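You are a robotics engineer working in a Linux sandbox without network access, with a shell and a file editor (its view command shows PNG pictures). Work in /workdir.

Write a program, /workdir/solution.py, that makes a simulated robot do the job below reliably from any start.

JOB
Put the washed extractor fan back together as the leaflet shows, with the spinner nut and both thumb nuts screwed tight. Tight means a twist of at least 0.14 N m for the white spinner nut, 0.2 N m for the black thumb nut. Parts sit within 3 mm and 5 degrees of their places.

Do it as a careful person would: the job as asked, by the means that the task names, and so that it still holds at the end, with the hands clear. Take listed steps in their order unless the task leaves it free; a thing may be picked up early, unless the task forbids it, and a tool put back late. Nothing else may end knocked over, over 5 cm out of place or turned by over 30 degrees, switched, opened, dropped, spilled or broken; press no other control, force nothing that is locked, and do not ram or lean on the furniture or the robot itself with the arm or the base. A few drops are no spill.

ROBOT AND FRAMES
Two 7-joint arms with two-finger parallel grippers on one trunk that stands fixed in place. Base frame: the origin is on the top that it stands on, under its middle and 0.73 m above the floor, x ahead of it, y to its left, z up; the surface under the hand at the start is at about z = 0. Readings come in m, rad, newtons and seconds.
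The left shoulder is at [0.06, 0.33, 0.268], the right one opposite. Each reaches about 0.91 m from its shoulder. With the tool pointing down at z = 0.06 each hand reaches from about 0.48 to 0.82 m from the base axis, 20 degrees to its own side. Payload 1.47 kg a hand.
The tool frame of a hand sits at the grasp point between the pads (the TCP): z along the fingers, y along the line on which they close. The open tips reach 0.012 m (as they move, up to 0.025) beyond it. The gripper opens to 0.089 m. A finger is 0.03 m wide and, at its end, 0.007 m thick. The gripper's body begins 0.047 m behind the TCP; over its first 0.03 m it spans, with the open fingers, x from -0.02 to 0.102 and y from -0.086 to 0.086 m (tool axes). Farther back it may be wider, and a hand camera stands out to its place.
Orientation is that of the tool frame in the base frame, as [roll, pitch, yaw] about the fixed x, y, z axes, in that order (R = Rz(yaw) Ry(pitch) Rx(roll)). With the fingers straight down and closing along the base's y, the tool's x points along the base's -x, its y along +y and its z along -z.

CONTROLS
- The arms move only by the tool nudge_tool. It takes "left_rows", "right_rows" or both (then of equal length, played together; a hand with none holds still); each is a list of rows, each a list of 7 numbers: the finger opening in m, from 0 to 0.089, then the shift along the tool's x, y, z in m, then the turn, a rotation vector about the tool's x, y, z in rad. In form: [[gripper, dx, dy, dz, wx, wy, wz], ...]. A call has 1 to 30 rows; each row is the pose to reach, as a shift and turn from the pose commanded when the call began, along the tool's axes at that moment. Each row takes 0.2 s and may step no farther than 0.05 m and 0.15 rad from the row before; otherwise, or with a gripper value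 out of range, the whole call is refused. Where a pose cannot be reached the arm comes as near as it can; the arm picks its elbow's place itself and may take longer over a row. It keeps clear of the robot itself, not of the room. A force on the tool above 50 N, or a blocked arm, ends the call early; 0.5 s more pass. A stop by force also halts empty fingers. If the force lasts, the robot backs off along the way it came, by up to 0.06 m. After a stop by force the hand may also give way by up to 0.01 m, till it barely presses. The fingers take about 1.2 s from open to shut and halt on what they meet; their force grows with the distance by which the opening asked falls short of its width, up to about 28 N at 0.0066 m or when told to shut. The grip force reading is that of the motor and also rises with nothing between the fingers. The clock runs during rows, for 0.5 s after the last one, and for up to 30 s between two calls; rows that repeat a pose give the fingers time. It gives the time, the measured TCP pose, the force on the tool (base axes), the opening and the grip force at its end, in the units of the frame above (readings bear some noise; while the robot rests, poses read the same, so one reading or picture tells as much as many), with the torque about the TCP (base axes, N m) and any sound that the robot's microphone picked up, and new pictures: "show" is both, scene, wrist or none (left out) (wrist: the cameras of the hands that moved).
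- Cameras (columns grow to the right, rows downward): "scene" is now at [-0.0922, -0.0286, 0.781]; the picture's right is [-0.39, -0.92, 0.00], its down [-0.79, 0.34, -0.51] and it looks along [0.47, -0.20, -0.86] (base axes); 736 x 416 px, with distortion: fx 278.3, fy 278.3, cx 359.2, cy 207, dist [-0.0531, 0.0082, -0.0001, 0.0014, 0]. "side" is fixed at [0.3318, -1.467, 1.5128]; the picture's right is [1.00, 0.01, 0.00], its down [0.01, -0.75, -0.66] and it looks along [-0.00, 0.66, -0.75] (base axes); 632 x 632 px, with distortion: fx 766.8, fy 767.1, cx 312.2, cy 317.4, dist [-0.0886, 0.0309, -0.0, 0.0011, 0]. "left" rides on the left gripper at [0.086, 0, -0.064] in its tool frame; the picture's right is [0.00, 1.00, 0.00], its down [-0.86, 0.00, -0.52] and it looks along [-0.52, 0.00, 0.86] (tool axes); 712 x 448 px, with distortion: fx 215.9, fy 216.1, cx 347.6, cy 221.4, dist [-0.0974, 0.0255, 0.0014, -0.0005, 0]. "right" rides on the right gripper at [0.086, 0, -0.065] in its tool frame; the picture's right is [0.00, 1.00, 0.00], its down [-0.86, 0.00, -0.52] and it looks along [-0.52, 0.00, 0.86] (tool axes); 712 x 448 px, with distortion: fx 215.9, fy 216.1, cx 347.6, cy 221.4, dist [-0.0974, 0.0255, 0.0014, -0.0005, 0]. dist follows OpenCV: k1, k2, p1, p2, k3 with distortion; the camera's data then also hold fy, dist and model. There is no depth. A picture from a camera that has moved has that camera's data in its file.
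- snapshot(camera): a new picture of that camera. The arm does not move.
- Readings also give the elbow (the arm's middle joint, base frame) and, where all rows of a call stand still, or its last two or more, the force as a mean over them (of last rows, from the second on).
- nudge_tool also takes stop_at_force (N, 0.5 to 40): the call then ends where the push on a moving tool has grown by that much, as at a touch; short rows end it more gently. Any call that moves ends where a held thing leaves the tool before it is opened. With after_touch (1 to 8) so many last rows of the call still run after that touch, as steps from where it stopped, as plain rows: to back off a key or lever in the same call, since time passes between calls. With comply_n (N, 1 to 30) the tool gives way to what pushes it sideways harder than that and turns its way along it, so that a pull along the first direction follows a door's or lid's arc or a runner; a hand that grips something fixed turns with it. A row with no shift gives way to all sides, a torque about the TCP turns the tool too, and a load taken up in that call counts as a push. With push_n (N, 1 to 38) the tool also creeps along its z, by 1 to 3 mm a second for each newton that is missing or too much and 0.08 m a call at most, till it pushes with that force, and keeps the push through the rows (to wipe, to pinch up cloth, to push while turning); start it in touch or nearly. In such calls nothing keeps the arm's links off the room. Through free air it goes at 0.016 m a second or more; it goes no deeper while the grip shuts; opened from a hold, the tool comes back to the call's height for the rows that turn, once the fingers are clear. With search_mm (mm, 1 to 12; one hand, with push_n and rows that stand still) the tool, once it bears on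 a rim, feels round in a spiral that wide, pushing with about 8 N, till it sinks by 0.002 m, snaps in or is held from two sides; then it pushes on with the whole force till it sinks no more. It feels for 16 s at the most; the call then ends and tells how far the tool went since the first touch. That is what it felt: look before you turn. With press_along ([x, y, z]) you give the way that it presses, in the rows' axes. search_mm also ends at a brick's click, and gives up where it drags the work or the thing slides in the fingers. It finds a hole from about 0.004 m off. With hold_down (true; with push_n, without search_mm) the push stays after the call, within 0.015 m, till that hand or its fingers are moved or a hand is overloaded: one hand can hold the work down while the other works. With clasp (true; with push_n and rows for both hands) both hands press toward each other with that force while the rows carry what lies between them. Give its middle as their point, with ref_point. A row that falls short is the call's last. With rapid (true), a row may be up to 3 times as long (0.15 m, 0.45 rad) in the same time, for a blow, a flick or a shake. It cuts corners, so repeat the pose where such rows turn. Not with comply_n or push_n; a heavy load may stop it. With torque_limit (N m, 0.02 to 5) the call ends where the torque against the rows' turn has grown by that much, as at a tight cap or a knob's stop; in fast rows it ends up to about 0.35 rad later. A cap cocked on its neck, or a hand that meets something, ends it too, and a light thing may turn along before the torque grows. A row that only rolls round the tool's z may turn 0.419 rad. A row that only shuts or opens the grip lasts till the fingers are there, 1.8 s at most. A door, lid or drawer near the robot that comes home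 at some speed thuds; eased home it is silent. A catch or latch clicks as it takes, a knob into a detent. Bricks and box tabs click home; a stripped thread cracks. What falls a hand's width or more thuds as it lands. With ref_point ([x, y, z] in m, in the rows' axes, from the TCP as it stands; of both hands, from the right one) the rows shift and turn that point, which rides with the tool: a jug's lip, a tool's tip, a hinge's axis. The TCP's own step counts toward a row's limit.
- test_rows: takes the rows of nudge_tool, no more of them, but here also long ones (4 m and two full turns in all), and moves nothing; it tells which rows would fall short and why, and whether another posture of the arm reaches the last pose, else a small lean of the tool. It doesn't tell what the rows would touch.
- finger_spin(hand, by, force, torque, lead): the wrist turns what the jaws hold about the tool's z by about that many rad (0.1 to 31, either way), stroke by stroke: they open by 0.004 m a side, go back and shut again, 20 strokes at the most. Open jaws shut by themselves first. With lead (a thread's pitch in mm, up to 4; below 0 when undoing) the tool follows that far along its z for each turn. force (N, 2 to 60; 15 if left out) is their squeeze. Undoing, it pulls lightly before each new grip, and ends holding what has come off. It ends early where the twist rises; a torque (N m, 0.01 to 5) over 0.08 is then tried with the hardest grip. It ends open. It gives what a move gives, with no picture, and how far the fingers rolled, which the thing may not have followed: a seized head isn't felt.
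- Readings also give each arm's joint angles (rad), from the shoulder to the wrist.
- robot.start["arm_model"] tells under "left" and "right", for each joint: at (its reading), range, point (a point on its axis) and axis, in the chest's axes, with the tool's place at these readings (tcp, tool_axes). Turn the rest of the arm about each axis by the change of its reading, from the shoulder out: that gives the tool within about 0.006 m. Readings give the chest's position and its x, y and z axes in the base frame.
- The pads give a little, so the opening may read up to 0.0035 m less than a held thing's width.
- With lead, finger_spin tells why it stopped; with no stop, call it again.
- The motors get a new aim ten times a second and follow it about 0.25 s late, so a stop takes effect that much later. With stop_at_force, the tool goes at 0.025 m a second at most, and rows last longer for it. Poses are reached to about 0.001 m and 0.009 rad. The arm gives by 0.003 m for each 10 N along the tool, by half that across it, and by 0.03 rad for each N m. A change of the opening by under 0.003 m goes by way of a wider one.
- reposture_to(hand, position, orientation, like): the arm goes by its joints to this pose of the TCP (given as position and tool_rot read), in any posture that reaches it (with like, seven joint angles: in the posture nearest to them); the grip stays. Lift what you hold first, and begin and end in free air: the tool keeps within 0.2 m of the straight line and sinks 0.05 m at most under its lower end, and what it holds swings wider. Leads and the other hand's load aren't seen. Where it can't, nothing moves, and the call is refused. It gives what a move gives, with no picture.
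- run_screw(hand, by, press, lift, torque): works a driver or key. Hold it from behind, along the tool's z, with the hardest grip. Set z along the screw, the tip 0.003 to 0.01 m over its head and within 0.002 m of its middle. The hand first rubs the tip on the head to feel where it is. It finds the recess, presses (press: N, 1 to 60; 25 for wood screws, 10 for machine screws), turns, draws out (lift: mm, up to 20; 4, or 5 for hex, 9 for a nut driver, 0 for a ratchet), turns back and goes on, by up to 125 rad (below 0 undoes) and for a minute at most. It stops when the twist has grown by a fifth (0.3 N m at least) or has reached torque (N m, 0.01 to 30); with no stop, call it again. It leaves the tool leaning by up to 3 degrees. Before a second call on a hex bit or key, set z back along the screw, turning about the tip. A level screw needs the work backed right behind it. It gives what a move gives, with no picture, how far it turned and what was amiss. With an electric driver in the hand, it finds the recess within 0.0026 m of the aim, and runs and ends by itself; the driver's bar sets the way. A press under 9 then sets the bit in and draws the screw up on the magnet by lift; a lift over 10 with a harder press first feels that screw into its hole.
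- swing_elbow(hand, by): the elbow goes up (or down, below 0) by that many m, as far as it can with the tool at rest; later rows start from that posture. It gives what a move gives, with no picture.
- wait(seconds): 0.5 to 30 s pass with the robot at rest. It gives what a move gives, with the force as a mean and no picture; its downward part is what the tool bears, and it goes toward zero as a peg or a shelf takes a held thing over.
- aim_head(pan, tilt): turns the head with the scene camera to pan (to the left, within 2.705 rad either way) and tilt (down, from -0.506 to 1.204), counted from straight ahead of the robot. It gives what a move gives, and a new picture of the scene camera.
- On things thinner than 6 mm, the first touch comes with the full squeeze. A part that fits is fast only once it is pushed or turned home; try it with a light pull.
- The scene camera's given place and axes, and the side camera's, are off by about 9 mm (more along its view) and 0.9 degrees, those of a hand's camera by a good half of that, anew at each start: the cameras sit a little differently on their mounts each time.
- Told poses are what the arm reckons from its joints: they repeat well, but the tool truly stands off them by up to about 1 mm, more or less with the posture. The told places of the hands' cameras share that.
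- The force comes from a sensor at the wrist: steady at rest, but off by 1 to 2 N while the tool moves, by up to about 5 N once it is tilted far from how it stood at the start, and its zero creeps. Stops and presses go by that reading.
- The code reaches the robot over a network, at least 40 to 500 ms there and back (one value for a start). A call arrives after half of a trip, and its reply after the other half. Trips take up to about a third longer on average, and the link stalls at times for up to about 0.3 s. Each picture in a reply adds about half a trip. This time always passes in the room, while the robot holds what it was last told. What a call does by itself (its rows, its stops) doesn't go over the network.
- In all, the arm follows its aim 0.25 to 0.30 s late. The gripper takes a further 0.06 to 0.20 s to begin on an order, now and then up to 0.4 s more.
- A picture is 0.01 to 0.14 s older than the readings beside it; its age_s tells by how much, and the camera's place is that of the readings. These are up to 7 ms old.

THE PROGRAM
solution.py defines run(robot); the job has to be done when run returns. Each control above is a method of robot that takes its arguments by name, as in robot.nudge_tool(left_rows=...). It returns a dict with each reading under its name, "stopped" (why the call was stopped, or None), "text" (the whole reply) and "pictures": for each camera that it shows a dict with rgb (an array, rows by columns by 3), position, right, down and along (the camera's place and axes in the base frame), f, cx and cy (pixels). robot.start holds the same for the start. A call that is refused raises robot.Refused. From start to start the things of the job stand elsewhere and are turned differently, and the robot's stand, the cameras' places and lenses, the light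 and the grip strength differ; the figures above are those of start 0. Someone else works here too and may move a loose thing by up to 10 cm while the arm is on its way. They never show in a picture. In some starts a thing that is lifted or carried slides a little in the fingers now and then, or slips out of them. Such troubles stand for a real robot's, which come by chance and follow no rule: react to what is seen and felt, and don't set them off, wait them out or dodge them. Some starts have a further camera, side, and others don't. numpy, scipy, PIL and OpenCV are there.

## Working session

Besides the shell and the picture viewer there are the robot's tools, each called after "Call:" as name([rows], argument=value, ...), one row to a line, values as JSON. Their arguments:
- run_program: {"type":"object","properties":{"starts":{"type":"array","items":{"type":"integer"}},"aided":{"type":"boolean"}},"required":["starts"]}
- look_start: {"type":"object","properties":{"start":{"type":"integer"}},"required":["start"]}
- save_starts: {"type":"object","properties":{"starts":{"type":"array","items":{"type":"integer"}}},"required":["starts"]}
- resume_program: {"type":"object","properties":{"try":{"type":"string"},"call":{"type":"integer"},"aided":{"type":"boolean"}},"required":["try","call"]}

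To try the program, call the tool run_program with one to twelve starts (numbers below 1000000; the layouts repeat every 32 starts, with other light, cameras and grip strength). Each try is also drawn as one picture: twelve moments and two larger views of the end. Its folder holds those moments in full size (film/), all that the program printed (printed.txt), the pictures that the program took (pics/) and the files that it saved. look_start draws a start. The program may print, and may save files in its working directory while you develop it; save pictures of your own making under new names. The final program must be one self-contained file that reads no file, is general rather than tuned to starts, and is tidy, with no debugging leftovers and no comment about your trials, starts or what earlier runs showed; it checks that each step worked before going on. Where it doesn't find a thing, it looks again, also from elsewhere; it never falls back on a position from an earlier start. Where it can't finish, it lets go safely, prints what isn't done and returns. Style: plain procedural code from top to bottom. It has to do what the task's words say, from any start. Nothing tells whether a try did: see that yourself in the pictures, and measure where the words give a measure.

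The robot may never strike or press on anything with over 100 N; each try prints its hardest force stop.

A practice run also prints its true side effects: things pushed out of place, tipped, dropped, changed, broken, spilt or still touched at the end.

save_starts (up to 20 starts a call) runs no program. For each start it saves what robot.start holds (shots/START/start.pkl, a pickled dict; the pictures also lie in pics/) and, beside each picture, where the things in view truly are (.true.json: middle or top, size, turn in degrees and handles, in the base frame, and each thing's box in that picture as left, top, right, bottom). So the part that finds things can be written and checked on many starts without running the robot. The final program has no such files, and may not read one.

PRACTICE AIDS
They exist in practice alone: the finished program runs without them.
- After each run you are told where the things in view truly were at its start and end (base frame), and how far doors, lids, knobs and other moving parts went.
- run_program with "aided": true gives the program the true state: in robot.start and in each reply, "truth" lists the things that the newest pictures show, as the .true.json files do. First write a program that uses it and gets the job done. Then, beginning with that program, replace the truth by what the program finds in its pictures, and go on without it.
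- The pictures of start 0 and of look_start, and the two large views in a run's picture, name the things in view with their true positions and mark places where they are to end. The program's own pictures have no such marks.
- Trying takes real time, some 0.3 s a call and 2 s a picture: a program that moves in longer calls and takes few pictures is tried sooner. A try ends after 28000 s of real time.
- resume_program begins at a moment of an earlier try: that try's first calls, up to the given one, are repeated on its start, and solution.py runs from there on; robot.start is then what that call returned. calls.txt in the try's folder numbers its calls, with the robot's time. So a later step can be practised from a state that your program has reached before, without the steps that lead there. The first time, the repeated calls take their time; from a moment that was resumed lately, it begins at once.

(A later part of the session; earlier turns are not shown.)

```bash
cd /workdir && cat src/10_shapes.py src/20_vision.py
```

```text
"""Puts the extractor fan back together in the order of its leaflet.

Poses are 4 x 4 matrices in the base frame; lengths are in metres. The origin
of a part lies under its middle. A hand's heading is the direction of its tool
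x axis, the side on which its camera rides.
"""
from types import SimpleNamespace

import cv2
import numpy as np
from scipy.optimize import least_squares
from scipy.spatial.transform import Rotation

# ---------------------------------------------------------------- dimensions

HANDS = ("right", "left")
ARM_FOOT = {"left": np.array([0.06, 0.33]), "right": np.array([0.06, -0.33])}
SIDE = {"left": 1.0, "right": -1.0}
TIP = 0.0245             # from the TCP to the tips of nearly shut fingers
WIDE_OPEN = 0.089
TRAVEL_HEIGHT = 0.175
TRAY_FLOOR = 0.004

RIM_TOP = 0.084
RIM_OUTER = 0.108
RIM_INNER = 0.086
STUD_Y = 0.098
STUD_TOP = 0.114
SHAFT_TOP = 0.077
POCKET_X = -0.1328
POCKET_TOP = 0.0565
POCKET_FLOOR = 0.044
MOTOR_TOP = 0.028
PLATE_TOP = 0.005
RAIL_TOP = 0.014
SLOT_PITCH = 0.022
SLAT_TOP = 0.019
TAB_TOP = 0.009
BAR_TOP = 0.005


class Trouble(Exception):
    """A step did not work out."""


# --------------------------------------------------------------------- poses

def shift(x=0.0, y=0.0, z=0.0):
    pose = np.eye(4)
    pose[:3, 3] = x, y, z
    return pose


def turn(x=0.0, y=0.0, z=0.0):
    pose = np.eye(4)
    pose[:3, :3] = Rotation.from_rotvec([x, y, z]).as_matrix()
    return pose


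def upright(x, y, z, yaw=0.0):
    return shift(x, y, z) @ turn(z=yaw)


DOWN = turn(x=np.pi)


def pointing_down(x, y, z, heading):
    return upright(x, y, z, heading) @ DOWN


def yaw_of(pose):
    return np.arctan2(pose[1, 0], pose[0, 0])


def wrap(angle):
    return (angle + np.pi) % (2 * np.pi) - np.pi


def direction(angle):
    return np.array([np.cos(angle), np.sin(angle)])


def apply(pose, points):
    return np.asarray(points, float) @ pose[:3, :3].T + pose[:3, 3]


def as_step(pose):
    return np.r_[pose[:3, 3], Rotation.from_matrix(pose[:3, :3]).as_rotvec()]


def from_step(step):
    return shift(*step[:3]) @ turn(*step[3:])


def apart(a, b):
    return np.linalg.norm(a[:2, 3] - b[:2, 3])


# ------------------------------------------------------------------ outlines
# An outline has a row for each point on a level edge of a part: its place (3),
# the direction out of the part (2), the tint that falls off that way (3; zero
# for any change), and the range of the camera's lean toward that direction
# from which the edge shows (2).

BRIGHT = (0.33, 0.33, 0.33)
BLACK = (-0.6, -0.6, 0.6)
BLUE = (-0.7, 0.2, 0.5)
ORANGE = (0.6, 0.2, -0.7)
ANY = (0.0, 0.0, 0.0)
ALWAYS, FROM_BEHIND, FROM_OUTSIDE = (-9.0, 9.0), (-9.0, 0.06), (0.06, 9.0)


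def edge(start, end, z, count, tint=BRIGHT, leans=ALWAYS):
    """A straight edge with the part on its left."""
    start, end = np.array(start, float), np.array(end, float)
    share = ((np.arange(count) + 0.5) / count)[:, None]
    along = (end - start) / np.linalg.norm(end - start)
    return np.c_[start + share * (end - start), np.tile([z, along[1], -along[0], *tint, *leans], (count, 1))]


def repeated(outline, times):
    """An outline with its copies, evenly turned about the part's middle."""
    copies = []
    for k in range(times):
        spin = turn(z=2 * np.pi * k / times)[:2, :2].T
        copies.append(np.c_[outline[:, :2] @ spin, outline[:, 2], outline[:, 3:5] @ spin, outline[:, 5:]])
    return np.vstack(copies)


def placed(outline, x=0.0, y=0.0, z=0.0):
    return outline + np.r_[x, y, z, np.zeros(7)]


def hollow(outline):
    return outline * np.r_[1, 1, 1, -1, -1, np.ones(5)]


def oblong(half_x, half_y, z, count_x, count_y, tint=BRIGHT):
    a, b = half_x - 0.002, half_y - 0.002
    return repeated(np.vstack([edge((a, half_y), (-a, half_y), z, count_x, tint),
                               edge((half_x, -b), (half_x, b), z, count_y, tint)]), 2)


def circle(radius, z, count, tint=BRIGHT, leans=ALWAYS):
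    return repeated(np.array([[radius, 0, z, 1, 0, *tint, *leans]]), count)


def black_ring(radius, hole, height):
    return np.vstack([circle(radius, height, 24, BLACK, FROM_BEHIND), circle(radius, 0.0, 24, BLACK, FROM_OUTSIDE),
                      hollow(circle(hole, height, 12))])


RIM = np.vstack([oblong(RIM_OUTER, RIM_OUTER, RIM_TOP, 24, 24), hollow(oblong(RIM_INNER, RIM_INNER, RIM_TOP, 24, 24))])
POCKET = placed(np.vstack([oblong(0.018, 0.0442, POCKET_TOP, 4, 12), hollow(oblong(0.0153, 0.0414, POCKET_TOP, 4, 12))]),
                x=POCKET_X)
COLLAR = black_ring(0.012, 0.0046, 0.012)
THUMB_NUT = black_ring(0.013, 0.0031, 0.015)
SPINNER = np.vstack([circle(0.016, 0.0135, 32, leans=(-0.5, 9.0)), circle(0.0147, 0.0163, 32, leans=(-9.0, -0.5)),
                     circle(0.016, 0.0, 32, ANY, (0.3, 9.0))])
BLADE = 0.001 * np.array([(17, -12), (25, -23), (35, -32), (45, -33), (56, -30), (68, -16), (73, 2), (73, 17),
                          (63, 22), (53, 19), (32, 6), (21, 3)])
BLADES = repeated(np.vstack([edge(a, b, 0.018, 1, BLUE) for a, b in zip(BLADE, BLADE[1:])]), 5)
HUB = np.vstack([circle(0.020, 0.026, 24, ANY), hollow(circle(0.00475, 0.026, 24))])
TRAP = np.vstack([oblong(0.040, 0.014, 0.030, 14, 6, ORANGE), hollow(oblong(0.0375, 0.0115, 0.030, 14, 6, ORANGE))])
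PANEL = np.vstack([
    repeated(np.vstack([edge((0.110, -0.11), (0.110, 0.11), PLATE_TOP, 20),
                        edge((0.088, 0.114), (-0.088, 0.114), RAIL_TOP, 16),
                        placed(hollow(circle(0.0039, RAIL_TOP, 8)), y=STUD_Y)]), 2),
    hollow(circle(0.0785, PLATE_TOP, 40))])
BAR = np.vstack([oblong(0.090, 0.017, BAR_TOP, 24, 6)]
                + [placed(hollow(circle(0.0039, BAR_TOP, 8)), x) for x in (-0.08, 0, 0.08)])
SLAT = repeated(np.vstack([edge((0.074, 0.002), (-0.074, 0.002), SLAT_TOP, 24),
                           edge((0.088, -0.001), (0.088, 0.001), TAB_TOP, 4),
                           edge((0.076, -0.001), (0.076, 0.001), SLAT_TOP, 4, leans=(0.15, 9.0))]), 2)

FLAT = (0.01, 0.01, 0, 0, 0, 0.1)       # leeway of a fit, along and about a part's axes
RAISED = (0.01, 0.01, 0.01, 0, 0, 0.1)
FREE = (0.01, 0.01, 0.01, 0.1, 0.1, 0.1)
ROUND = (0.01, 0.01, 0.01, 0, 0, 0)


# --------------------------------------------------------------------- parts

def make_part(name, outline, hold, width, opening, hand="right", rough=None, yaws=(0.0,), turns=24,
              slides=(0.0,), floor=0.002, leeway=ROUND, end=(0, 0, 0), thread=0.0):
    """What there is to know about a kind of part.

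    The fingers close along its y axis with their tips at hold, which may slide
    along x; turns is how many evenly spaced holds are alike. It is first sought
    by its rough outline at the given yaws, lying at the height floor.
    """
    return SimpleNamespace(name=name, outline=outline, hold=hold, width=width, opening=opening, hand=hand,
                           rough=outline if rough is None else rough, yaws=yaws, turns=turns, slides=slides,
                           floor=floor, leeway=leeway, ends=np.outer([1, -1], end), thread=thread)


SLIDES = (0.0, -0.005, 0.005)
PARTS = {part.name: part for part in (
    make_part("collar", COLLAR, (0, 0, 0.003), 0.0236, 0.036, slides=SLIDES),
    make_part("propeller", HUB, (0, 0, 0.014), 0.040, 0.050, rough=BLADES, yaws=np.arange(0, 1.25, 0.06)),
    make_part("spinner nut", SPINNER, (0, 0, 0.004), 0.0318, 0.044, slides=SLIDES, thread=0.0072),
    make_part("oil trap", TRAP, (0, 0.01275, 0.016), 0.0025, 0.010, rough=oblong(0.040, 0.014, 0.030, 14, 6, ORANGE),
              yaws=np.arange(0, np.pi, 0.08), turns=2, leeway=RAISED, end=(0.04, 0, 0)),
    make_part("panel", PANEL, (0, 0.097, 0.006), 0.034, 0.046, "left", PANEL[::2], np.arange(0, np.pi, 0.03),
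              turns=2, floor=TRAY_FLOOR, leeway=FREE, end=(0, STUD_Y, 0)),
    make_part("slat", SLAT, (0, 0, 0.003), 0.004, 0.010, rough=SLAT[::2], yaws=np.arange(0, np.pi, np.pi / 120),
              turns=2, floor=TRAY_FLOOR, leeway=RAISED, end=(0.084, 0, 0)),
    make_part("clamp bar", BAR, (-0.047, 0, 0.0065), 0.014, 0.024, "left", BAR[::2], np.arange(0, np.pi, 0.03),
              turns=2, floor=0.012, leeway=FREE, end=(0.08, 0, 0)),
    make_part("thumb nut", THUMB_NUT, (0, 0, 0.007), 0.0256, 0.038, slides=SLIDES, thread=0.0057))}


# ------------------------------------------------------------------- cameras

def make_view(picture, hand, tool, gap):
    told = np.eye(4)
    told[:3, :3] = np.array([picture["right"], picture["down"], picture["along"]]).T
    told[:3, :3] = Rotation.from_matrix(told[:3, :3]).as_matrix()
    told[:3, 3] = picture["position"]
    image = cv2.GaussianBlur(picture["rgb"].astype(np.float32), (0, 0), 0.6)
    lens = (picture["f"], picture.get("fy", picture["f"]), picture["cx"], picture["cy"],
            *picture.get("dist", np.zeros(5)))
    return {"image": image, "told": told, "lens": lens, "hand": hand, "tool": tool, "gap": gap}


MOUNT = {hand: np.eye(4) for hand in HANDS}   # from a camera's told pose to its true one


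def camera_of(view):
    return view["told"] @ MOUNT[view["hand"]]


def project(view, points):
    camera = camera_of(view)
    local = (points - camera[:3, 3]) @ camera[:3, :3]
    depth = np.maximum(local[..., 2], 1e-3)
    x, y = np.clip(local[..., 0] / depth, -9, 9), np.clip(local[..., 1] / depth, -9, 9)
    fx, fy, cx, cy, k1, k2, p1, p2, k3 = view["lens"]
    r = x * x + y * y
    gain = 1 + r * (k1 + r * (k2 + r * k3))
    return np.stack([fx * (x * gain + 2 * p1 * x * y + p2 * (r + 2 * x * x)) + cx,
                     fy * (y * gain + p1 * (r + 2 * y * y) + 2 * p2 * x * y) + cy], -1)


def in_sight(view, points, margin=0.003):
    """Which points lie in the picture and are not hidden by the hand."""
    pixels = project(view, points)
    rows, columns = view["image"].shape[:2]
    seen = ((pixels > 3) & (pixels < [columns - 4, rows - 4])).all(-1)
    back = np.linalg.inv(view["tool"])
    eye = apply(back, camera_of(view)[:3, 3])
    local = apply(back, points)
    tip = TIP if view["gap"] < 0.05 else 0.018
    for x in (0.016, 0.0, -0.016):
        share = (eye[0] - x) / np.maximum(eye[0] - local[..., 0], 1e-6)
        y = abs(eye[1] + share * (local[..., 1] - eye[1])) - view["gap"] / 2
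        z = eye[2] + share * (local[..., 2] - eye[2])
        thick = np.interp(z, [-0.03, -0.012, 0.008, 0.012], [0.06, 0.013, 0.013, 0.007])
        finger = (z < tip + margin) & (y > -margin) & (y < thick + margin)
        seen &= ~((share < 1) & (finger | (z < -0.03)))
    return seen


def sample(image, pixels):
    pixels = pixels.astype(np.float32)
    return cv2.remap(image, pixels[..., 0], pixels[..., 1], cv2.INTER_CUBIC,
                     borderMode=cv2.BORDER_REPLICATE)


def plan_view(view, middle, half, z, step):
    """The picture laid onto a level plane: its colours, what is in sight, and the places."""
    counts = np.round(np.broadcast_to(half, 2) / step)
    xs, ys = (middle[i] + step * np.arange(-counts[i], counts[i] + 1) for i in (0, 1))
    places = np.stack([*np.meshgrid(xs, ys, indexing="ij"), np.full((len(xs), len(ys)), z)], -1)
    return sample(view["image"], project(view, places)), in_sight(view, places), places


# ---------------------------------------------------------- fitting outlines

def find_edges(view, outline, pose, reach):
    """The strongest edge within reach (pixels) across each point of the outline."""
    eye = apply(np.linalg.inv(pose), camera_of(view)[:3, 3]) - outline[:, :3]
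    lean = (eye[:, :2] * outline[:, 3:5]).sum(1) / np.maximum(eye[:, 2], 1e-3)
    points = apply(pose, outline[:, :3])
    seen = in_sight(view, points) & (lean > outline[:, 8]) & (lean <= outline[:, 9])
    pixels = project(view, points)
    across = outline[:, 3:5] @ pose[:3, :2].T
    along = project(view, points + 1e-4 * np.cross(across, pose[:3, 2])) - pixels
    normals = np.c_[-along[:, 1], along[:, 0]]
    normals /= np.linalg.norm(normals, axis=1, keepdims=True) + 1e-12
    normals *= np.sign((normals * (project(view, points + 1e-4 * across) - pixels)).sum(1))[:, None]
    offsets = np.arange(-reach - 1, reach + 1.01, 0.5)
    profile = sample(view["image"], pixels[:, None] + offsets[:, None] * normals[:, None])
    drop = profile[:, :-2] - profile[:, 2:]
    strength = np.where(outline[:, 5:8].any(1)[:, None], (drop * outline[:, None, 5:8]).sum(2),
                        np.sqrt((drop ** 2).mean(2)))
    best = (strength * (1 - 0.3 * (offsets[1:-1] / reach) ** 2))[:, 1:-1].argmax(1) + 1
    before, peak, after = (strength[np.arange(len(best)), best + k] for k in (-1, 0, 1))
    between = 0.25 * (before - after) / np.minimum(before - 2 * peak + after, -1e-6)
    found = seen & (peak > 2.0 + 0.02 * profile.mean((1, 2))) & (abs(between) < 0.6)
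    return {"pixels": (pixels + normals * (offsets[best + 1] + between)[:, None])[found],
            "normals": normals[found], "rows": outline[found], "seen": seen.sum()}


def edge_errors(view, pose, edges, glare):
    """How far the edges lie outside the outline; glare widens bright things a little."""
    expected = project(view, apply(pose, edges["rows"][:, :3]))
    return ((edges["pixels"] - expected) * edges["normals"]).sum(1) - glare * edges["rows"][:, 5:8].sum(1)


def refine(views, outline, pose, leeway=FLAT, reaches=(5, 3, 1.5, 1.5), pivot=np.eye(4)):
    """Fits an outline to the edges; leeway is the doubt along and about the pivot's axes.

    Gives the pose and the share of the outline in sight that agrees with it in
    the worst of the views.
    """
    leeway, unpivot = np.array(leeway, float), np.linalg.inv(pivot)
    amounts = np.zeros(7)

    def moved(values):
        return pose @ pivot @ from_step(values[:6] * leeway) @ unpivot

    def errors(values):
        return [edge_errors(view, moved(values), found, 0.4 * np.tanh(0.2 * values[6]))
                for view, found in zip(views, edges)]

    for reach in reaches:
        edges = [find_edges(view, outline, moved(amounts), reach) for view in views]
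        amounts = least_squares(lambda values: np.concatenate(errors(values) + [0.2 * values]), amounts,
                                loss="cauchy", f_scale=reach / 4, max_nfev=12).x
    shares = [(abs(error) < 0.7).sum() / max(found["seen"], 0.25 * len(outline))
              for error, found in zip(errors(amounts), edges)]
    return moved(amounts), min(shares)


def match(view, outline, middle, half, z, yaws, step):
    """How well an outline at height z matches the picture at each place of a grid, and at what yaw."""
    pad = int(np.linalg.norm(outline[:, :2], axis=1).max() / step) + 2
    eye = camera_of(view)[:3, 3]
    layers = []
    for level, *tint in np.unique(outline[outline[:, 5:8].any(1)][:, [2, 5, 6, 7]], axis=0):
        colours, seen, places = plan_view(view, middle, np.add(half, pad * step), z + level, step)
        colours = cv2.GaussianBlur(colours, (0, 0), 0.7)
        slope = np.stack(np.gradient(-colours @ np.float32(tint)), -1) * seen[..., None]
        slope /= np.linalg.norm(slope, axis=2, keepdims=True) + 1.0 + 0.025 * abs(colours.mean(2, keepdims=True))
        lean = np.float32((eye[:2] - places[..., :2]) / (eye[2] - z - level))
        slope *= (np.linalg.norm(lean, axis=2) < 1.5)[..., None]
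        layers.append((outline[(outline[:, [2, 5, 6, 7]] == [level, *tint]).all(1)],
                       cv2.split(cv2.GaussianBlur(slope, (0, 0), 0.6)), cv2.split(lean)))
    places = places[pad:-pad, pad:-pad, :2]
    best, best_yaw = np.full(places.shape[:2], -1.0), np.zeros(places.shape[:2])
    for yaw in yaws:
        spin = turn(z=yaw)[:2, :2].T
        score, count = np.zeros(best.shape, np.float32), 0.01
        for rows, slope, lean in layers:
            for (i, j), (a, b), (low, high) in zip(np.round(rows[:, :2] @ spin / step).astype(int) + pad,
                                                   np.float32(rows[:, 3:5] @ spin), rows[:, 8:]):
                window = np.s_[i:i + best.shape[0], j:j + best.shape[1]]
                shows = 1
                if (low, high) != ALWAYS:
                    toward = a * lean[0][window] + b * lean[1][window]
                    shows = (toward > low) & (toward <= high)
                score += shows * (a * slope[0][window] + b * slope[1][window])
                count = count + shows
        score /= count
        best_yaw[score > best] = yaw
        best = np.maximum(best, score)
    return best, best_yaw, places


def search(views, outline, middle, half, z, yaws, step=0.002, count=1):
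    """The best places for an outline: each with its score, its pose and the views that show it best."""
    scores, turns, places = zip(*(match(view, outline, middle, half, z, yaws, step) for view in views))
    scores = np.array(scores)
    ranked = np.sort(scores, axis=0)[-2:]
    total = 0.65 * ranked[-1] + 0.35 * ranked[0]
    finds = []
    for _ in range(count):
        i, j = np.unravel_index(total.argmax(), total.shape)
        order = [k for k in np.argsort(-scores[:, i, j])[:2] if scores[k, i, j] >= min(0.7 * ranked[-1, i, j], ranked[-1, i, j])]
        finds.append((total[i, j], upright(*places[0][i, j], z, turns[order[0]][i, j]), [views[k] for k in order]))
        total[np.linalg.norm(places[0] - places[0][i, j], axis=2) < 0.015] = -1
    return finds


def solve_mount(views, rim):
    """Finds how a camera sits on its mount from views of the frame's rim."""
    hand = views[0]["hand"]
    used, edges = [], []
    for view in views:
        guesses = [search([view], RIM[::2], rim[:2, 3], 0.04, z, yaw_of(rim) + np.arange(-0.06, 0.07, 0.03))[0]
                   for z in (-0.016, -0.008, 0.0, 0.008, 0.016)]
        pose, share = refine([view], RIM, max(guesses, key=lambda guess: guess[0])[1], FREE)
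        if share > 0.5:
            used.append(view)
            edges.append(find_edges(view, RIM, pose, 1.5))
    if len(used) < len(views) - 1:
        return None

    def errors(values):
        MOUNT[hand] = from_step(values[:6] * 0.01)
        pose = rim @ upright(*values[6:8] * 0.01, 0, values[8] * 0.01)
        return np.concatenate([edge_errors(view, pose, found, 0.1 * values[9])
                               for view, found in zip(used, edges)] + [0.3 * values[:6]])

    values = np.zeros(10)
    for scale in (3.0, 0.3):
        values = least_squares(errors, values, loss="soft_l1", f_scale=scale).x
    if np.median(abs(errors(values))) > 0.6:
        MOUNT[hand] = np.eye(4)
        return None
    return rim @ upright(*values[6:8] * 0.01, 0, values[8] * 0.01)
```

```bash
cd /workdir && cat src/30_motion.py src/40_find.py
```

```text
# -------------------------------------------------------------------- motion

ARM = {hand: {} for hand in HANDS}   # the commanded pose and opening of each hand
LAST = {}                            # the newest readings


def tool_of(hand):
    pose = shift(*LAST[hand + "_position"])
    pose[:3, :3] = Rotation.from_euler("xyz", LAST[hand + "_tool_rot"]).as_matrix()
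    return pose


def gap_of(hand):
    return LAST[hand + "_finger_gap"]


def rows_for(hand, poses, gap):
    back = np.linalg.inv(ARM[hand]["aim"])
    return [[float(gap), *map(float, as_step(back @ pose))] for pose in poses]


def play(robot, hand, poses, gap=None, **options):
    """Takes the tool through closely spaced poses; tells why it stopped, or None."""
    arm = ARM[hand]
    if gap is not None:
        arm["gap"] = float(np.clip(gap, 0, WIDE_OPEN))
    for first in range(0, len(poses), 20):
        part = poses[first:first + 20]
        LAST.update(robot.nudge_tool(**{hand + "_rows": rows_for(hand, part, arm["gap"])}, **options))
        arm["aim"] = part[-1]
        miss = as_step(np.linalg.inv(arm["aim"]) @ tool_of(hand))
        if LAST["stopped"] or "push_n" in options:
            arm["aim"] = tool_of(hand)
            return LAST["stopped"]
        if np.linalg.norm(miss[:3]) > 0.004 or np.linalg.norm(miss[3:]) > 0.04:
            arm["aim"] = tool_of(hand)
            return "short of the aim"
        if not options:
            arm["aim"] = arm["aim"] @ from_step(0.25 * miss)
    return None


def line(start, end, step=0.03, spin=0.12):
    whole = as_step(np.linalg.inv(start) @ end)
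    count = int(max(np.linalg.norm(whole[:3]) / step, np.linalg.norm(whole[3:]) / spin)) + 1
    return [start @ from_step(whole * (k + 1) / count) for k in range(count)]


def bearing(hand, place):
    offset = place[:2] - ARM_FOOT[hand]
    return np.arctan2(offset[1], offset[0]), np.linalg.norm(offset)


def twist_of(hand, pose):
    """The heading counted from the arm's own direction; the wrist stops near +-pi."""
    return wrap(yaw_of(pose) - bearing(hand, pose[:3, 3])[0])


def swing(hand, start, end):
    """Poses from start to end that keep off the arm's foot and the wrist's stop."""
    wrist = SIDE[hand] * LAST[hand + "_joint angles"][6]
    twists = [wrist + wrap(twist_of(hand, start) - wrist), twist_of(hand, end)]
    angles, radii = np.array([bearing(hand, pose[:3, 3]) for pose in (start, end)]).T
    leans = np.array([as_step(np.linalg.inv(pointing_down(*pose[:3, 3], yaw_of(pose))) @ pose)
                      for pose in (start, end)])
    dense = []
    for share in np.linspace(0, 1, 201):
        mix = np.array([1 - share, share])
        chord = mix @ [start[:3, 3], end[:3, 3]]
        radius = max(bearing(hand, chord)[1], min(0.28, mix @ radii))
        place = ARM_FOOT[hand] + radius * direction(mix @ angles)
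        dense.append(pointing_down(*place, chord[2], mix @ (angles + twists)) @ from_step(mix @ leans))
    steps = [as_step(np.linalg.inv(a) @ b) for a, b in zip(dense, dense[1:])]
    cost = np.cumsum([0] + [max(np.linalg.norm(s[:3]) / 0.04, np.linalg.norm(s[3:]) / 0.13) for s in steps])
    marks = np.linspace(0, cost[-1], int(cost[-1]) + 2)[1:-1]
    return [dense[np.searchsorted(cost, mark)] for mark in marks] + [end]


def lifted(pose, height):
    """The pose drawn back along the fingers to the given height."""
    return pose @ shift(z=max(height - pose[2, 3], 0.0) / min(pose[2, 2], -0.5))


def route(hand, start, end, height=TRAVEL_HEIGHT):
    """Up to the given height, across, and down again."""
    over_start, over_end = lifted(start, height), lifted(end, height)
    poses = swing(hand, over_start, over_end)
    if start[2, 3] < height - 0.003:
        poses = line(start, over_start) + poses
    if end[2, 3] < height - 0.003:
        poses = poses + line(over_end, end)
    return poses


def reposture(robot, hand, pose):
    """Goes to a pose in free air in the plain posture, with the elbow up."""
    sign = -SIDE[hand]
    like = [sign * bearing(hand, pose[:3, 3])[0], -0.2, 0.0, 2.2, 0.0, 1.0, -sign * twist_of(hand, pose)]
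    try:
        LAST.update(robot.reposture_to(
            hand=hand, position=[float(v) for v in pose[:3, 3]], like=[float(v) for v in like],
            orientation=[float(v) for v in Rotation.from_matrix(pose[:3, :3]).as_euler("xyz")]))
    except robot.Refused:
        return
    ARM[hand]["aim"] = tool_of(hand)


def go(robot, hand, pose, gap=None, height=TRAVEL_HEIGHT):
    stop = play(robot, hand, route(hand, ARM[hand]["aim"], pose, height), gap)
    if stop:
        raise Trouble(f"the {hand} hand was stopped on its way ({stop})")


def within_reach(robot, hand, pose):
    """Whether the hand can go to a pose by its usual route."""
    poses = route(hand, ARM[hand]["aim"], pose)
    poses = poses[::-1][::len(poses) // 25 + 1][::-1]
    try:
        reply = robot.test_rows(**{hand + "_rows": rows_for(hand, poses, ARM[hand]["gap"])})
    except robot.Refused:
        return False
    return f"{hand} hand would fall short" not in reply


def grip(robot, hand, gap):
    play(robot, hand, [ARM[hand]["aim"]], gap)


def feel_to(robot, hand, pose, force=4.0):
    """Moves straight and slowly; tells whether a touch stopped the hand."""
    return play(robot, hand, line(ARM[hand]["aim"], pose, 0.005), stop_at_force=force) is not None


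def rise(robot, hand, height=TRAVEL_HEIGHT):
    return play(robot, hand, line(ARM[hand]["aim"], lifted(ARM[hand]["aim"], height), 0.02))


def look(robot, hand):
    picture = robot.snapshot(camera=hand)["pictures"][hand]
    return make_view(picture, hand, tool_of(hand), gap_of(hand))


def camera_over(hand, place, height, heading):
    """The tool pose, at that height, that has the camera straight above a place."""
    return pointing_down(*(place[:2] - 0.086 * direction(heading)), height, heading)


def park(robot, hand):
    angle = 1.35 * SIDE[hand]
    rest = pointing_down(*(ARM_FOOT[hand] + 0.36 * direction(angle)), 0.28, angle)
    if apart(ARM[hand]["aim"], rest) > 0.02:
        go(robot, hand, rest, height=0.2)


# ------------------------------------------------------------ finding things

PLACES = {}       # where the frame, and what is mounted on it, was last seen
SURVEYS = {}      # the newest round of views of each hand
TAKEN = []        # places from which a part was taken since then


def survey(robot, hand, radius=0.33, offset=0.0):
    """Takes a round of pictures of the table."""
    SURVEYS[hand] = []
    TAKEN.clear()
    for angle in np.arange(-2.0, 1.6, 0.5) if hand == "right" else np.arange(1.0, -1.3, -0.55):
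        place = ARM_FOOT[hand] + radius * direction(angle + offset)
        go(robot, hand, pointing_down(*place, 0.27, angle + offset + SIDE[hand] * np.pi / 2), WIDE_OPEN)
        SURVEYS[hand].append(look(robot, hand))


def spot_frame(views):
    """The frame's pose, with its pocket on the side where the pictures show it."""
    _, pose, views = search(views, RIM[::3], (0.35, 0.0), (0.25, 0.5), 0.0, np.arange(-0.8, 0.8, 0.06), 0.004)[0]
    pose, _ = refine(views[:1], RIM, pose, RAISED, (8, 5, 3, 1.5))
    quarters = [pose @ turn(z=k * np.pi / 2) for k in range(4)]
    pose = max(quarters, key=lambda quarter: max(refine([view], POCKET, quarter, FLAT, (4, 2))[1] for view in views))
    return upright(*pose[:2, 3], 0, yaw_of(pose))


def calibrate(robot, hand):
    """Looks over the table, finds the frame and, by it, the true place of the hand's camera."""
    for radius, offset in ((0.33, 0.0), (0.30, -0.2), (0.36, -0.1)):
        survey(robot, hand, radius, offset)
        rim = spot_frame(SURVEYS[hand])
        views = []
        for x, y, height, heading in ((0, -0.07, 0.19, -1.57), (0.06, -0.05, 0.15, -0.3), (0.08, 0, 0.22, 0),
                                      (0.06, 0.05, 0.15, 0.3), (0, 0.07, 0.19, 1.57)):
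            go(robot, hand, camera_over(hand, rim[:2, 3] + [x, y], height, heading), WIDE_OPEN, 0.15)
            views.append(look(robot, hand))
        rim = solve_mount(views, rim)
        if rim is not None:
            PLACES["frame"] = rim
            dbg("frame", hand, mm(rim), mm6(MOUNT[hand]))
            return
    raise Trouble(f"the {hand} hand's camera does not find the frame")


def lies_loose(pose):
    """Whether a place is clear of the frame and of the arms' feet."""
    on_frame = abs(apply(np.linalg.inv(PLACES["frame"]), pose[:3, 3])[:2]).max() < RIM_OUTER + 0.005
    return not on_frame and min(bearing(hand, pose[:3, 3])[1] for hand in HANDS) > 0.075


def likely_places(part):
    """Where the survey shows something like the part, best first."""
    middle = (0.28, 0.36 * SIDE[part.hand])
    finds = []
    for score, pose, views in search(SURVEYS[part.hand], part.rough, middle, (0.38, 0.5), part.floor,
                                     part.yaws, 0.003, 12):
        if lies_loose(pose) and all(apart(pose, place) > 0.012 for place in TAKEN):
            pose, share = refine(views, part.outline, pose, RAISED, (3, 1.5, 1.5))
            finds.append((score + 0.5 * share, pose))
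    finds.sort(key=lambda find: -find[0])
    dbg("likely", part.name, [(round(s, 2), mm(p)[:2].tolist()) for s, p in finds[:4]])
    return [pose for merit, pose in finds[:4] if merit > 0.6]


def overlook(robot, hand, place):
    """A view of a place and its surroundings from above."""
    angle, radius = bearing(hand, place)
    heading = angle + SIDE[hand] * np.pi / 2
    camera = ARM_FOOT[hand] + max(radius, 0.24) * direction(angle) + 0.045 * direction(heading)
    go(robot, hand, camera_over(hand, camera, TRAVEL_HEIGHT, heading), WIDE_OPEN)
    return look(robot, hand)


def spot(view, part, hint):
    """The pose of such a part near the hint, or None."""
    finds = []
    for score, pose, _ in search([view], part.rough, hint[:2, 3], 0.12, part.floor, part.yaws, count=8):
        if score < 0.3 or not lies_loose(pose):
            continue
        black = part.name in ("collar", "thumb nut")
        pose, share = refine([view], part.outline, pose, FLAT if black else RAISED)
        rival = 0.0
        if black:
            rival = refine([view], THUMB_NUT if part.name == "collar" else COLLAR, pose)[1]
        dbg("  spot", part.name, round(score, 2), mm(pose), round(share, 2), round(rival, 2))
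        if share > max(0.55, rival) and abs(pose[2, 3] - part.floor) < 0.025:
            finds.append((score + share - apart(pose, hint), pose))
    return max(finds, key=lambda find: find[0])[1] if finds else None


def locate(robot, part, hint):
    """Finds a loose part: near the hint, where the survey showed it, or by a new survey."""
    for fresh in (None, (0.30, -0.25), (0.38, -0.1)):
        if fresh:
            survey(robot, part.hand, *fresh)
        for place in ([hint] if hint is not None and not fresh else []) + likely_places(part):
            view = overlook(robot, part.hand, place[:3, 3])
            pose = spot(view, part, place)
            if pose is not None:
                return pose, view
    raise Trouble(f"the {part.name} is not to be found")
```

```bash
cd /workdir && cat src/50_grasp.py src/60_fit.py src/main_full.py src/debug.py
```

```text
# ------------------------------------------------------------------ grasping

BUMPS = []        # places where a finger came down on something


def grid(xs, ys, zs):
    return np.stack(np.meshgrid(xs, ys, zs), -1).reshape(-1, 3)


def finger_points(gap):
    reach = gap / 2 + np.array([-0.002, 0.003, 0.008])
    return grid(np.linspace(-0.015, 0.015, 7), np.r_[reach, -reach], [TIP])


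def body_points(gap):
    """Points on the hand's hull behind the finger tips."""
    return np.vstack([
        grid([-0.015, 0.015], [gap / 2 + extra, -gap / 2 - extra], [z])
        for extra, z in ((0.013, 0.015), (0.013, -0.008), (0.03, -0.02), (0.045, -0.04), (0.045, -0.06))]
        + [grid([-0.025, 0.025], [-0.05, 0, 0.05], [-0.047]), grid([-0.045, 0.045], [-0.045, 0, 0.045], [-0.08]),
           grid([0.07, 0.085, 0.102], np.linspace(-0.045, 0.045, 5), [-0.054])])


def clearance(points):
    """How far points stay from the frame and what is mounted on it."""
    boxes = [((0, 0), (RIM_OUTER, RIM_OUTER), RIM_TOP), ((POCKET_X, 0), (0.018, 0.045), 0.075),
             ((0, STUD_Y), (0.012, 0.012), STUD_TOP), ((0, -STUD_Y), (0.012, 0.012), STUD_TOP)]
    if "panel" in PLACES:
        boxes.append(((0, 0), (0.114, 0.116), 0.118))
    local = apply(np.linalg.inv(PLACES["frame"]), points)
    return np.min([np.linalg.norm(np.maximum(np.c_[abs(local[:, :2] - middle) - half, local[:, 2] - top], 0), axis=1)
                   for middle, half, top in boxes])


def clutter_map(view, middle, z, own=0.0):
    """A function that tells how busy the picture is at given places; bare table or tray gives zero."""
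    step, half = 0.002, 0.2
    colours, seen, places = plan_view(view, middle, half, z, step)
    shades = cv2.GaussianBlur(np.log(np.maximum(colours, 0) + 25), (0, 0), 0.7)
    busy = np.clip((np.hypot(*np.gradient(shades, axis=(0, 1))).max(2) - 0.035) / 0.1, 0, 1)
    busy[~seen] = 0.3
    busy[np.linalg.norm(places[..., :2] - middle, axis=2) < own] = 0
    busy = cv2.GaussianBlur(cv2.dilate(busy, np.ones((3, 3))), (0, 0), 1.0)

    def at(points):
        cells = np.clip(np.round((points[:, :2] - middle + half) / step).astype(int), 0, len(busy) - 1)
        return busy[cells[:, 0], cells[:, 1]]
    return at


def hold_of(part, slide=0.0, lean=0.0):
    """The tool's pose in the part's axes; leaning, its camera side comes down."""
    tips = shift(part.hold[0] + slide, part.hold[1], max(part.hold[2] - 0.015 * np.sin(lean), 0.002))
    return tips @ shift(z=0.015 * np.sin(lean)) @ turn(y=lean) @ DOWN @ shift(z=-TIP)


def hand_cost(hand, tool, gap, clutter):
    """How cramped a tool pose is; infinite where the hand or the arm has no room."""
    wrist = tool @ shift(z=-0.186)
    if abs(twist_of(hand, tool)) > 2.8 or bearing(hand, wrist[:3, 3])[1] < 0.185:
        return np.inf
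    fingers, body = apply(tool, finger_points(gap)), apply(tool, body_points(gap))
    hull = np.vstack([fingers, body])
    room = min(clearance(hull - back * tool[:3, 2]) for back in (0, 0.04, 0.08))
    if room < 0.002 or body[-15:, 2].min() < 0.018:
        return np.inf
    low = body[-15:][body[-15:, 2] < 0.042]
    bumped = sum(np.linalg.norm(fingers[:, :2] - place, axis=1).min() < 0.004 for place in BUMPS)
    return (clutter(fingers).mean() + clutter(low).sum() / 15 + 0.3 * bumped + 10 * max(0.015 - room, 0)
            + 0.02 * abs(twist_of(hand, tool) - SIDE[hand]))


def first_in_reach(robot, hand, options):
    """Of (cost, pose, hold) options, the cheapest that the arm reaches."""
    options = sorted((option for option in options if option[0] < np.inf), key=lambda option: option[0])
    for cost, pose, hold in options[:60]:
        if within_reach(robot, hand, pose @ hold):
            dbg("  choice", round(cost, 2), mm(pose), mm6(np.linalg.inv(DOWN) @ hold), "of", len(options))
            return pose, hold
    raise Trouble("no hold is within reach")


def plan_grasp(robot, part, pose, view):
    """The part's pose, turned to suit the hand, and the hold on it."""
    clutter = clutter_map(view, pose[:2, 3], pose[2, 3] + 0.008, part.width / 2 + 0.005 if part.turns > 2 else 0.1)
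    options = []
    for k in range(part.turns):
        turned = pose @ turn(z=2 * np.pi * k / part.turns)
        for lean in np.arange(0, 0.62, 0.075) if part.turns > 2 else (0.0,):
            for slide in part.slides:
                hold = hold_of(part, slide, lean)
                cost = hand_cost(part.hand, turned @ hold, part.opening, clutter)
                options.append((cost + 8 * abs(slide) + 0.2 * (lean > 0) + 0.3 * lean, turned, hold))
    return first_in_reach(robot, part.hand, options)


def holding(part):
    return ARM[part.hand]["gap"] == 0 and -min(0.003, 0.6 * part.width) < gap_of(part.hand) - part.width < 0.002


def pick(robot, part, pose, view):
    """Takes hold of a part seen in a view and lifts it; gives its pose in the tool's axes."""
    hand = part.hand
    pose, hold = plan_grasp(robot, part, pose, view)
    go(robot, hand, pose @ hold @ shift(z=-0.038), part.opening)
    near = look(robot, hand)
    pose, share = refine([view, near], part.outline, pose, part.leeway, (8, 5, 3, 1.5, 1.5))
    dbg("  hover", mm(pose), round(share, 2), "truth", tr(part.name, pose))
    if share < 0.4 or not -0.004 < pose[2, 3] < 0.04:
        raise Trouble(f"the {part.name} is no longer where it was")
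    floor = min((0.0, TRAY_FLOOR, part.floor), key=lambda level: abs(level - pose[2, 3]) + (level == 0.002))
    if abs(floor - pose[2, 3]) < 0.0022 and part.leeway != FREE:
        pose = shift(z=floor - pose[2, 3]) @ pose
        pose = refine([view, near], part.outline, pose, np.multiply(part.leeway, (1, 1, 0, 1, 1, 1)), (2, 1.5))[0]
    tool = pose @ hold
    play(robot, hand, line(ARM[hand]["aim"], tool @ shift(z=-0.032)))
    if feel_to(robot, hand, tool) and tool_of(hand)[2, 3] - tool[2, 3] > 0.004:
        BUMPS.extend(apply(tool, [[0, side * (part.opening / 2 + 0.004), TIP] for side in (1, -1)])[:, :2])
        raise Trouble(f"a finger came down on something beside the {part.name}")
    grip(robot, hand, 0.0)
    dbg("  shut", status(hand))
    if not holding(part):
        grip(robot, hand, part.opening)
        raise Trouble(f"the fingers did not close on the {part.name}")
    TAKEN.append(pose)
    slip = as_step(np.linalg.inv(tool_of(hand)) @ tool)
    held = from_step(slip * [1, 0, 1, 0, 1, 0]) @ np.linalg.inv(hold)
    rise(robot, hand, tool[2, 3] + 0.04)
    if not holding(part):
        raise Trouble(f"the {part.name} slipped out of the fingers")
    return held


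def set_down(robot, part, held):
    """Puts a held part on a bare spot where the hand has room; gives its pose."""
    hand = part.hand
    angle, _ = bearing(hand, tool_of(hand)[:3, 3])
    options = []
    for view in SURVEYS[hand]:
        middle = camera_of(view)[:2, 3]
        clutter = clutter_map(view, middle, 0.004)
        for place in middle + grid(np.arange(-0.14, 0.15, 0.02), np.arange(-0.14, 0.15, 0.02), [0])[:, :2]:
            azimuth, radius = bearing(hand, place)
            if not 0.21 < radius < 0.4 or place[0] < 0.05:
                continue
            spot_ = upright(*place, 0.0, azimuth)
            around = apply(spot_, grid(np.linspace(-0.036, 0.036, 7), np.linspace(-0.036, 0.036, 7), [0.02]))
            if clearance(around) < 0.04:
                continue
            for turned in (spot_, spot_ @ turn(z=1.2), spot_ @ turn(z=-1.2)):
                options.append((3 * clutter(around).mean() + 0.05 * abs(azimuth - angle)
                                + hand_cost(hand, turned @ np.linalg.inv(held), part.opening, clutter),
                                turned, np.linalg.inv(held)))
    pose, hold = first_in_reach(robot, hand, options)
    go(robot, hand, shift(z=0.03) @ pose @ hold)
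    feel_to(robot, hand, shift(z=-0.002) @ pose @ hold, 3.0)
    pose = tool_of(hand) @ held
    dbg("  set down", mm(pose), status(hand))
    grip(robot, hand, part.opening)
    rise(robot, hand)
    return pose


def fetch(robot, part, hint):
    """Finds and lifts a part; one that needs a leaning hold is first moved to where it does not."""
    held = pick(robot, part, *locate(robot, part, hint))
    if held[2, 2] > -0.998:
        held = pick(robot, part, *locate(robot, part, set_down(robot, part, held)))
    return held


# ------------------------------------------------------------------- fitting

TARGETS = {"frame": RIM, "panel": PANEL, "left bar": BAR, "right bar": BAR}


def track(view, target, outline=None):
    """Updates the place of the fan from a view of one of its parts; tells whether it had stayed put."""
    old = PLACES[target]
    outline = TARGETS[target] if outline is None else outline
    pose, share = refine([view], outline, old)
    dbg("  track", target, mm(pose), round(share, 2), "truth", tr("frame"))
    if share < 0.35:
        yaws = yaw_of(old) + np.arange(-0.6, 0.6, 0.03)
        pose, share = refine([view], outline, search([view], outline, old[:2, 3], 0.12, old[2, 3], yaws)[0][1])
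    if share < 0.35:
        raise Trouble(f"the {target} is not where it was")
    for name in PLACES:
        PLACES[name] = pose @ np.linalg.inv(old) @ PLACES[name]
    return apart(pose, old) < 0.01


def in_hand(view, part, held):
    """How the part really lies in the fingers, in which it may have slid or swung."""
    pivot = np.linalg.inv(held) @ shift(z=TIP - 0.005)
    leeway = (0.003, 0.003, 0, 0, 0, 0) if part.turns > 2 else (0.003, 0.003, 0, 0.01 * (part.leeway == FREE), 0.02, 0.005)
    pose, share = refine([view], part.outline, view["tool"] @ held, leeway, pivot=pivot)
    seen = np.linalg.inv(view["tool"]) @ pose
    p2, s2 = refine([view], part.outline, pose, (0.003, 0.003, 0.003, 0.01 * (part.leeway == FREE), 0.05, 0.005), pivot=pivot)
    dbg("  in hand", mm6(np.linalg.inv(pivot) @ np.linalg.inv(held) @ seen @ pivot), round(share, 2), "free", mm6(np.linalg.inv(pivot) @ np.linalg.inv(held) @ np.linalg.inv(view["tool"]) @ p2 @ pivot), round(s2, 2), "nominal", mm(view["tool"] @ held), "truth", tr(part.name, pose), "gap", gap_of(part.hand))
    return seen if share > 0.4 else held


def bring_over(robot, part, held, target, seat, entry):
    """Carries a part to just above its seat and has a look at both."""
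    for _ in range(3):
        aside = shift(y=-0.06, z=0.015) if part.name == "panel" else shift()
        go(robot, part.hand, shift(z=entry + 0.014) @ PLACES[target] @ aside @ seat @ np.linalg.inv(held))
        if not holding(part):
            raise Trouble(f"the {part.name} slipped out of the fingers")
        view = look(robot, part.hand)
        if track(view, target, RIM[RIM[:, 1] > 0.07] if part.name == "panel" else None):
            return in_hand(view, part, held)
    raise Trouble(f"the {target} does not stay put")


def settle(robot, hand, tool, points):
    """Works the tool to a pose as closely as the joints allow, judged at the given points of it."""
    play(robot, hand, line(ARM[hand]["aim"], tool, 0.015))
    errors = []
    for k in range(6):
        error = np.linalg.norm((apply(tool, points) - apply(tool_of(hand), points))[:, :2], axis=1).max()
        errors.append(round(error * 1000, 2))
        if error < 0.0004 + 0.00006 * k:
            break
        play(robot, hand, [ARM[hand]["aim"] @ from_step(0.6 * as_step(np.linalg.inv(tool_of(hand)) @ tool))])
    dbg("  settle", errors)


def lower_into(robot, part, held, seat, entry, enough):
    """Lowers a part, feeling for the way where it catches; tells whether it came near enough to its seat."""
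    hand = part.hand

    def above():
        return (tool_of(hand) @ held)[2, 3] - seat[2, 3]

    settle(robot, hand, shift(z=entry + 0.003) @ seat @ np.linalg.inv(held), apply(held, part.ends))
    feel_to(robot, hand, shift(z=-above() - 0.002) @ ARM[hand]["aim"], 3.0)
    dbg("  lowered", round(above() * 1000, 1), status(hand))
    searches = [0.002, 0.0035]
    while above() > enough and searches and holding(part):
        before = above()
        play(robot, hand, [ARM[hand]["aim"]] * int(np.clip(before / 0.002, 5, 18)), push_n=4)
        dbg("  pushed", round(above() * 1000, 1), status(hand))
        if above() > max(before - 0.0015, enough):
            play(robot, hand, [ARM[hand]["aim"]] * 3, push_n=6, search_mm=1000 * searches.pop(0))
            dbg("  searched", round(above() * 1000, 1), status(hand), went()[:90])
    if not holding(part):
        raise Trouble(f"the {part.name} slipped out of the fingers")
    return above() <= enough


def start_thread(robot, part, held):
    """Gives a nut its first turn and tries it with a light pull."""
    hand = part.hand
    axis = upright(*(ARM[hand]["aim"] @ held)[:3, 3])
    play(robot, hand, [axis @ turn(z=-0.125 * k) @ np.linalg.inv(axis) @ ARM[hand]["aim"] for k in range(1, 17)],
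         push_n=3)
    dbg("  turned", mm(tool_of(hand) @ held), status(hand))
    caught = feel_to(robot, hand, shift(z=0.004) @ ARM[hand]["aim"], 2.5)
    dbg("  pulled", mm(tool_of(hand) @ held), status(hand))
    if not caught:
        raise Trouble(f"the {part.name} has not caught its thread")


def screw_down(robot, part, held, seat, lead, torque):
    """Spins a started nut down till the twist has twice risen to the torque."""
    hand = part.hand
    nut = tool_of(hand) @ held
    middle = (nut[:2, 3] + seat[:2, 3]) / 2
    lowest = seat[2, 3] + 0.007 + TIP
    grip(robot, hand, part.width + 0.010)
    settle(robot, hand, pointing_down(*middle, lowest + part.thread, yaw_of(nut)), np.zeros((1, 3)))
    tight = 0
    for _ in range(8):
        room = (tool_of(hand)[2, 3] - lowest) * 2000 * np.pi / lead
        follow = {"by": float(min(room, 31)), "lead": lead} if room > 4 and not tight else {"by": 6.0, "lead": 0.01}
        LAST.update(robot.finger_spin(hand=hand, force=15, torque=torque, **follow))
        ARM[hand].update(aim=tool_of(hand), gap=gap_of(hand))
        dbg("  spun", follow, status(hand), went())
        tight = tight + 1 if "rose to the torque" in str(LAST["stopped"]) else 0
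        if tight == 2:
            return
    raise Trouble(f"the {part.name} does not come tight")


def check_seat(robot, part, seat):
    """Looks whether a part that was let go lies in its seat; gives its pose."""
    rise(robot, part.hand, max(tool_of(part.hand)[2, 3] + 0.045, 0.13))
    view = look(robot, part.hand)
    leeway = (0.0003, 0.0003, 0.01, 0, 0, 0) if part.turns > 2 else FREE
    pose, share = refine([view], part.outline, seat, leeway)
    dbg("  check", mm6(np.linalg.inv(seat) @ pose), round(share, 2), "truth", tr(part.name, pose))
    return refine([view], part.outline, seat)[0]


def install(robot, name, target, seat, entry, enough, thread=None):
    """Fetches a part and fits it at a seat that is given in the target's axes."""
    part, hint, held = PARTS[name], None, None
    _tag[0] = name
    for attempt in range(5):
        try:
            dbg("INSTALL", name, attempt)
            if not holding(part):
                held = fetch(robot, part, hint)
            held = bring_over(robot, part, held, target, seat, entry)
            place = PLACES[target] @ seat
            if not lower_into(robot, part, held, place, entry, enough) and not thread:
                raise Trouble(f"the {part.name} does not go into its place")
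            if thread:
                start_thread(robot, part, held)
                screw_down(robot, part, held, place, *thread)
            else:
                grip(robot, part.hand, part.opening)
            return check_seat(robot, part, place)
        except Trouble as trouble:
            print(f"{trouble}; trying again")
            dbg("TROUBLE", trouble, status(part.hand), tr(name))
            hint = tool_of(part.hand) @ shift(z=TIP)
            rise(robot, part.hand)
    raise Trouble(f"the {name} is not in place")


# ------------------------------------------------------------------- the job

def assemble(robot, first=0):
    def step(k):
        if k >= first: checkpoint(str(k))
        return k >= first
    if step(0):
        for hand in HANDS:
            park(robot, hand)
        calibrate(robot, "right")
    if step(1): install(robot, "collar", "frame", upright(0, 0, MOTOR_TOP), SHAFT_TOP - MOTOR_TOP, 0.002)
    if step(2): install(robot, "propeller", "frame", upright(0, 0, 0.040), SHAFT_TOP - 0.040, 0.002)
    if step(3): install(robot, "spinner nut", "frame", upright(0, 0, 0.066, 0.8), SHAFT_TOP - 0.066, 0.0095, (1.25, 0.2))
    if step(4): install(robot, "oil trap", "frame", upright(POCKET_X, 0, POCKET_FLOOR, np.pi / 2), POCKET_TOP - POCKET_FLOOR, 0.002)
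    if step(5):
        park(robot, "right")
        calibrate(robot, "left")
    if step(6):
        PLACES["panel"] = install(robot, "panel", "frame", upright(0, 0, RIM_TOP), STUD_TOP - RIM_TOP, 0.002)
        park(robot, "left")
    for k in range(7):
        if step(7 + k): install(robot, "slat", "panel", upright((3 - k) * SLOT_PITCH, 0, PLATE_TOP, -np.pi / 2), 0.009, 0.002)
    if step(14): park(robot, "right")
    for k, side in enumerate(HANDS):
        if step(15 + k): PLACES[side + " bar"] = install(robot, "clamp bar", "panel", upright(0, SIDE[side] * STUD_Y, RAIL_TOP), 0.016, 0.002)
    if step(17): park(robot, "left")
    for k, side in enumerate(HANDS):
        if step(18 + k): install(robot, "thumb nut", side + " bar", upright(0, 0, BAR_TOP, 0.8), 0.011, 0.008, (1.0, 0.27))
    park(robot, "right")


RESUME = None


def run(robot):
    robot = _Proxy(robot)
    LAST.update(robot.start)
    for hand in HANDS:
        ARM[hand].update(aim=tool_of(hand), gap=WIDE_OPEN)
    if RESUME: restore(robot, f'{RESUME[0]}/ck_{RESUME[1]}')
    try:
        assemble(robot, RESUME[1] if RESUME else 0)
    except Trouble as trouble:
        print("Not done:", trouble)


import pickle as _pk, time as _tm, copy as _cp
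np.set_printoptions(suppress=True, linewidth=200)
_views = []
_look = look
def look(robot, hand):
    v = _look(robot, hand)
    _views.append({**{k: x for k, x in v.items() if k != 'image'}, 'mount': MOUNT[hand].copy(), 't': LAST['time_s'], 'tag': _tag[0], 'call': _count[0]})
    _pk.dump(_views, open('views.pkl', 'wb'))
    return v
_tag = ['']
_count = [0]
_truth = {}
_log = open('log.txt', 'w')
def dbg(*a):
    print(f"[{LAST.get('time_s', 0):.0f} c{_count[0]} v{len(_views) - 1}]", *a, file=_log, flush=True)
def mm(T):
    return np.round(np.r_[T[:3, 3] * 1000, np.degrees(yaw_of(T))], 1)
def mm6(T):
    s = as_step(T)
    return np.round(np.r_[s[:3] * 1000, np.degrees(s[3:])], 1)
def truth(name):
    return [t for t in _truth.get('now', []) if name in t['name']]
def status(hand):
    return (f"{mm(tool_of(hand))} F{np.round(LAST[hand + '_ft_force'], 1)} M{np.round(LAST[hand + '_moment'], 2)} "
            f"gap {gap_of(hand) * 1000:.1f} grip {LAST[hand + '_grip_force']} stop {str(LAST.get('stopped'))[:60]}")
class _Proxy:
    def __init__(self, robot):
        self._r = robot; self.start = robot.start; self.Refused = robot.Refused
        self._calls = open('calls_full.txt', 'w')
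        _truth['now'] = robot.start.get('truth', [])
    def __getattr__(self, name):
        def call(**kw):
            try:
                out = getattr(self._r, name)(**kw)
            except self.Refused as e:
                print(_count[0], name, 'REFUSED', e, kw, file=self._calls, flush=True); raise
            _count[0] += 1
            if out.get('truth'): _truth['now'] = out['truth']
            short = {k: (f'{len(v)} rows, last {np.round(v[-1], 4)}' if k.endswith('_rows') else v) for k, v in kw.items()}
            print('##', _count[0], name, short, '\n', out.get('text', '') if name != 'snapshot' else '', file=self._calls, flush=True)
            return out
        return call
def checkpoint(name, **more):
    _pk.dump({'MOUNT': MOUNT, 'ARM': ARM, 'JOB': globals().get('JOB', {}), 'PLACES': PLACES, 'TAKEN': TAKEN, 'SURVEYS': {h: [{**v, 'image': v['image'].astype(np.float16)} for v in vs] for h, vs in SURVEYS.items()}, 'count': _count[0], 'LAST': {k: v for k, v in LAST.items() if k != 'pictures'}, **more}, open(f'ck_{name}.pkl', 'wb'))
    dbg('checkpoint', name)
def restore(robot, path):
    import glob
    s = _pk.load(open(glob.glob('/workdir/runs/' + path + '.pkl')[0], 'rb'))
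    MOUNT.update(s['MOUNT']); ARM.update(s['ARM']); globals().setdefault('JOB', {}).update(s['JOB']); _count[0] = s['count']
    PLACES.update(s['PLACES']); TAKEN.extend(s['TAKEN']); SURVEYS.update({h: [{**v, 'image': v['image'].astype(np.float32)} for v in vs] for h, vs in s['SURVEYS'].items()})
    LAST.update(s['LAST']); LAST.update(robot.start)
    return s
def tr(name, pose=None):
    key = {'spinner nut': 'spinner', 'clamp bar': 'bar', 'thumb nut': 'thumb', 'oil trap': 'oil'}.get(name, name)
    T = truth(key)
    if pose is not None and T: T = [min(T, key=lambda t: np.linalg.norm(np.array(t['centre']) - pose[:3, 3]))]
    return [([round(c * 1000) for c in t['centre'][:2]], [round(c * 1000) for c in t['foot_top_z']], t['yaw'] + 90, t['tilt']) for t in T]
def went():
    skip = ('time_s', 'left_', 'right_', 'chest', 'head pan', 'right joints', 'left joints')
    return ' | '.join(l for l in LAST['text'].split('\n') if not l.startswith(skip))
```

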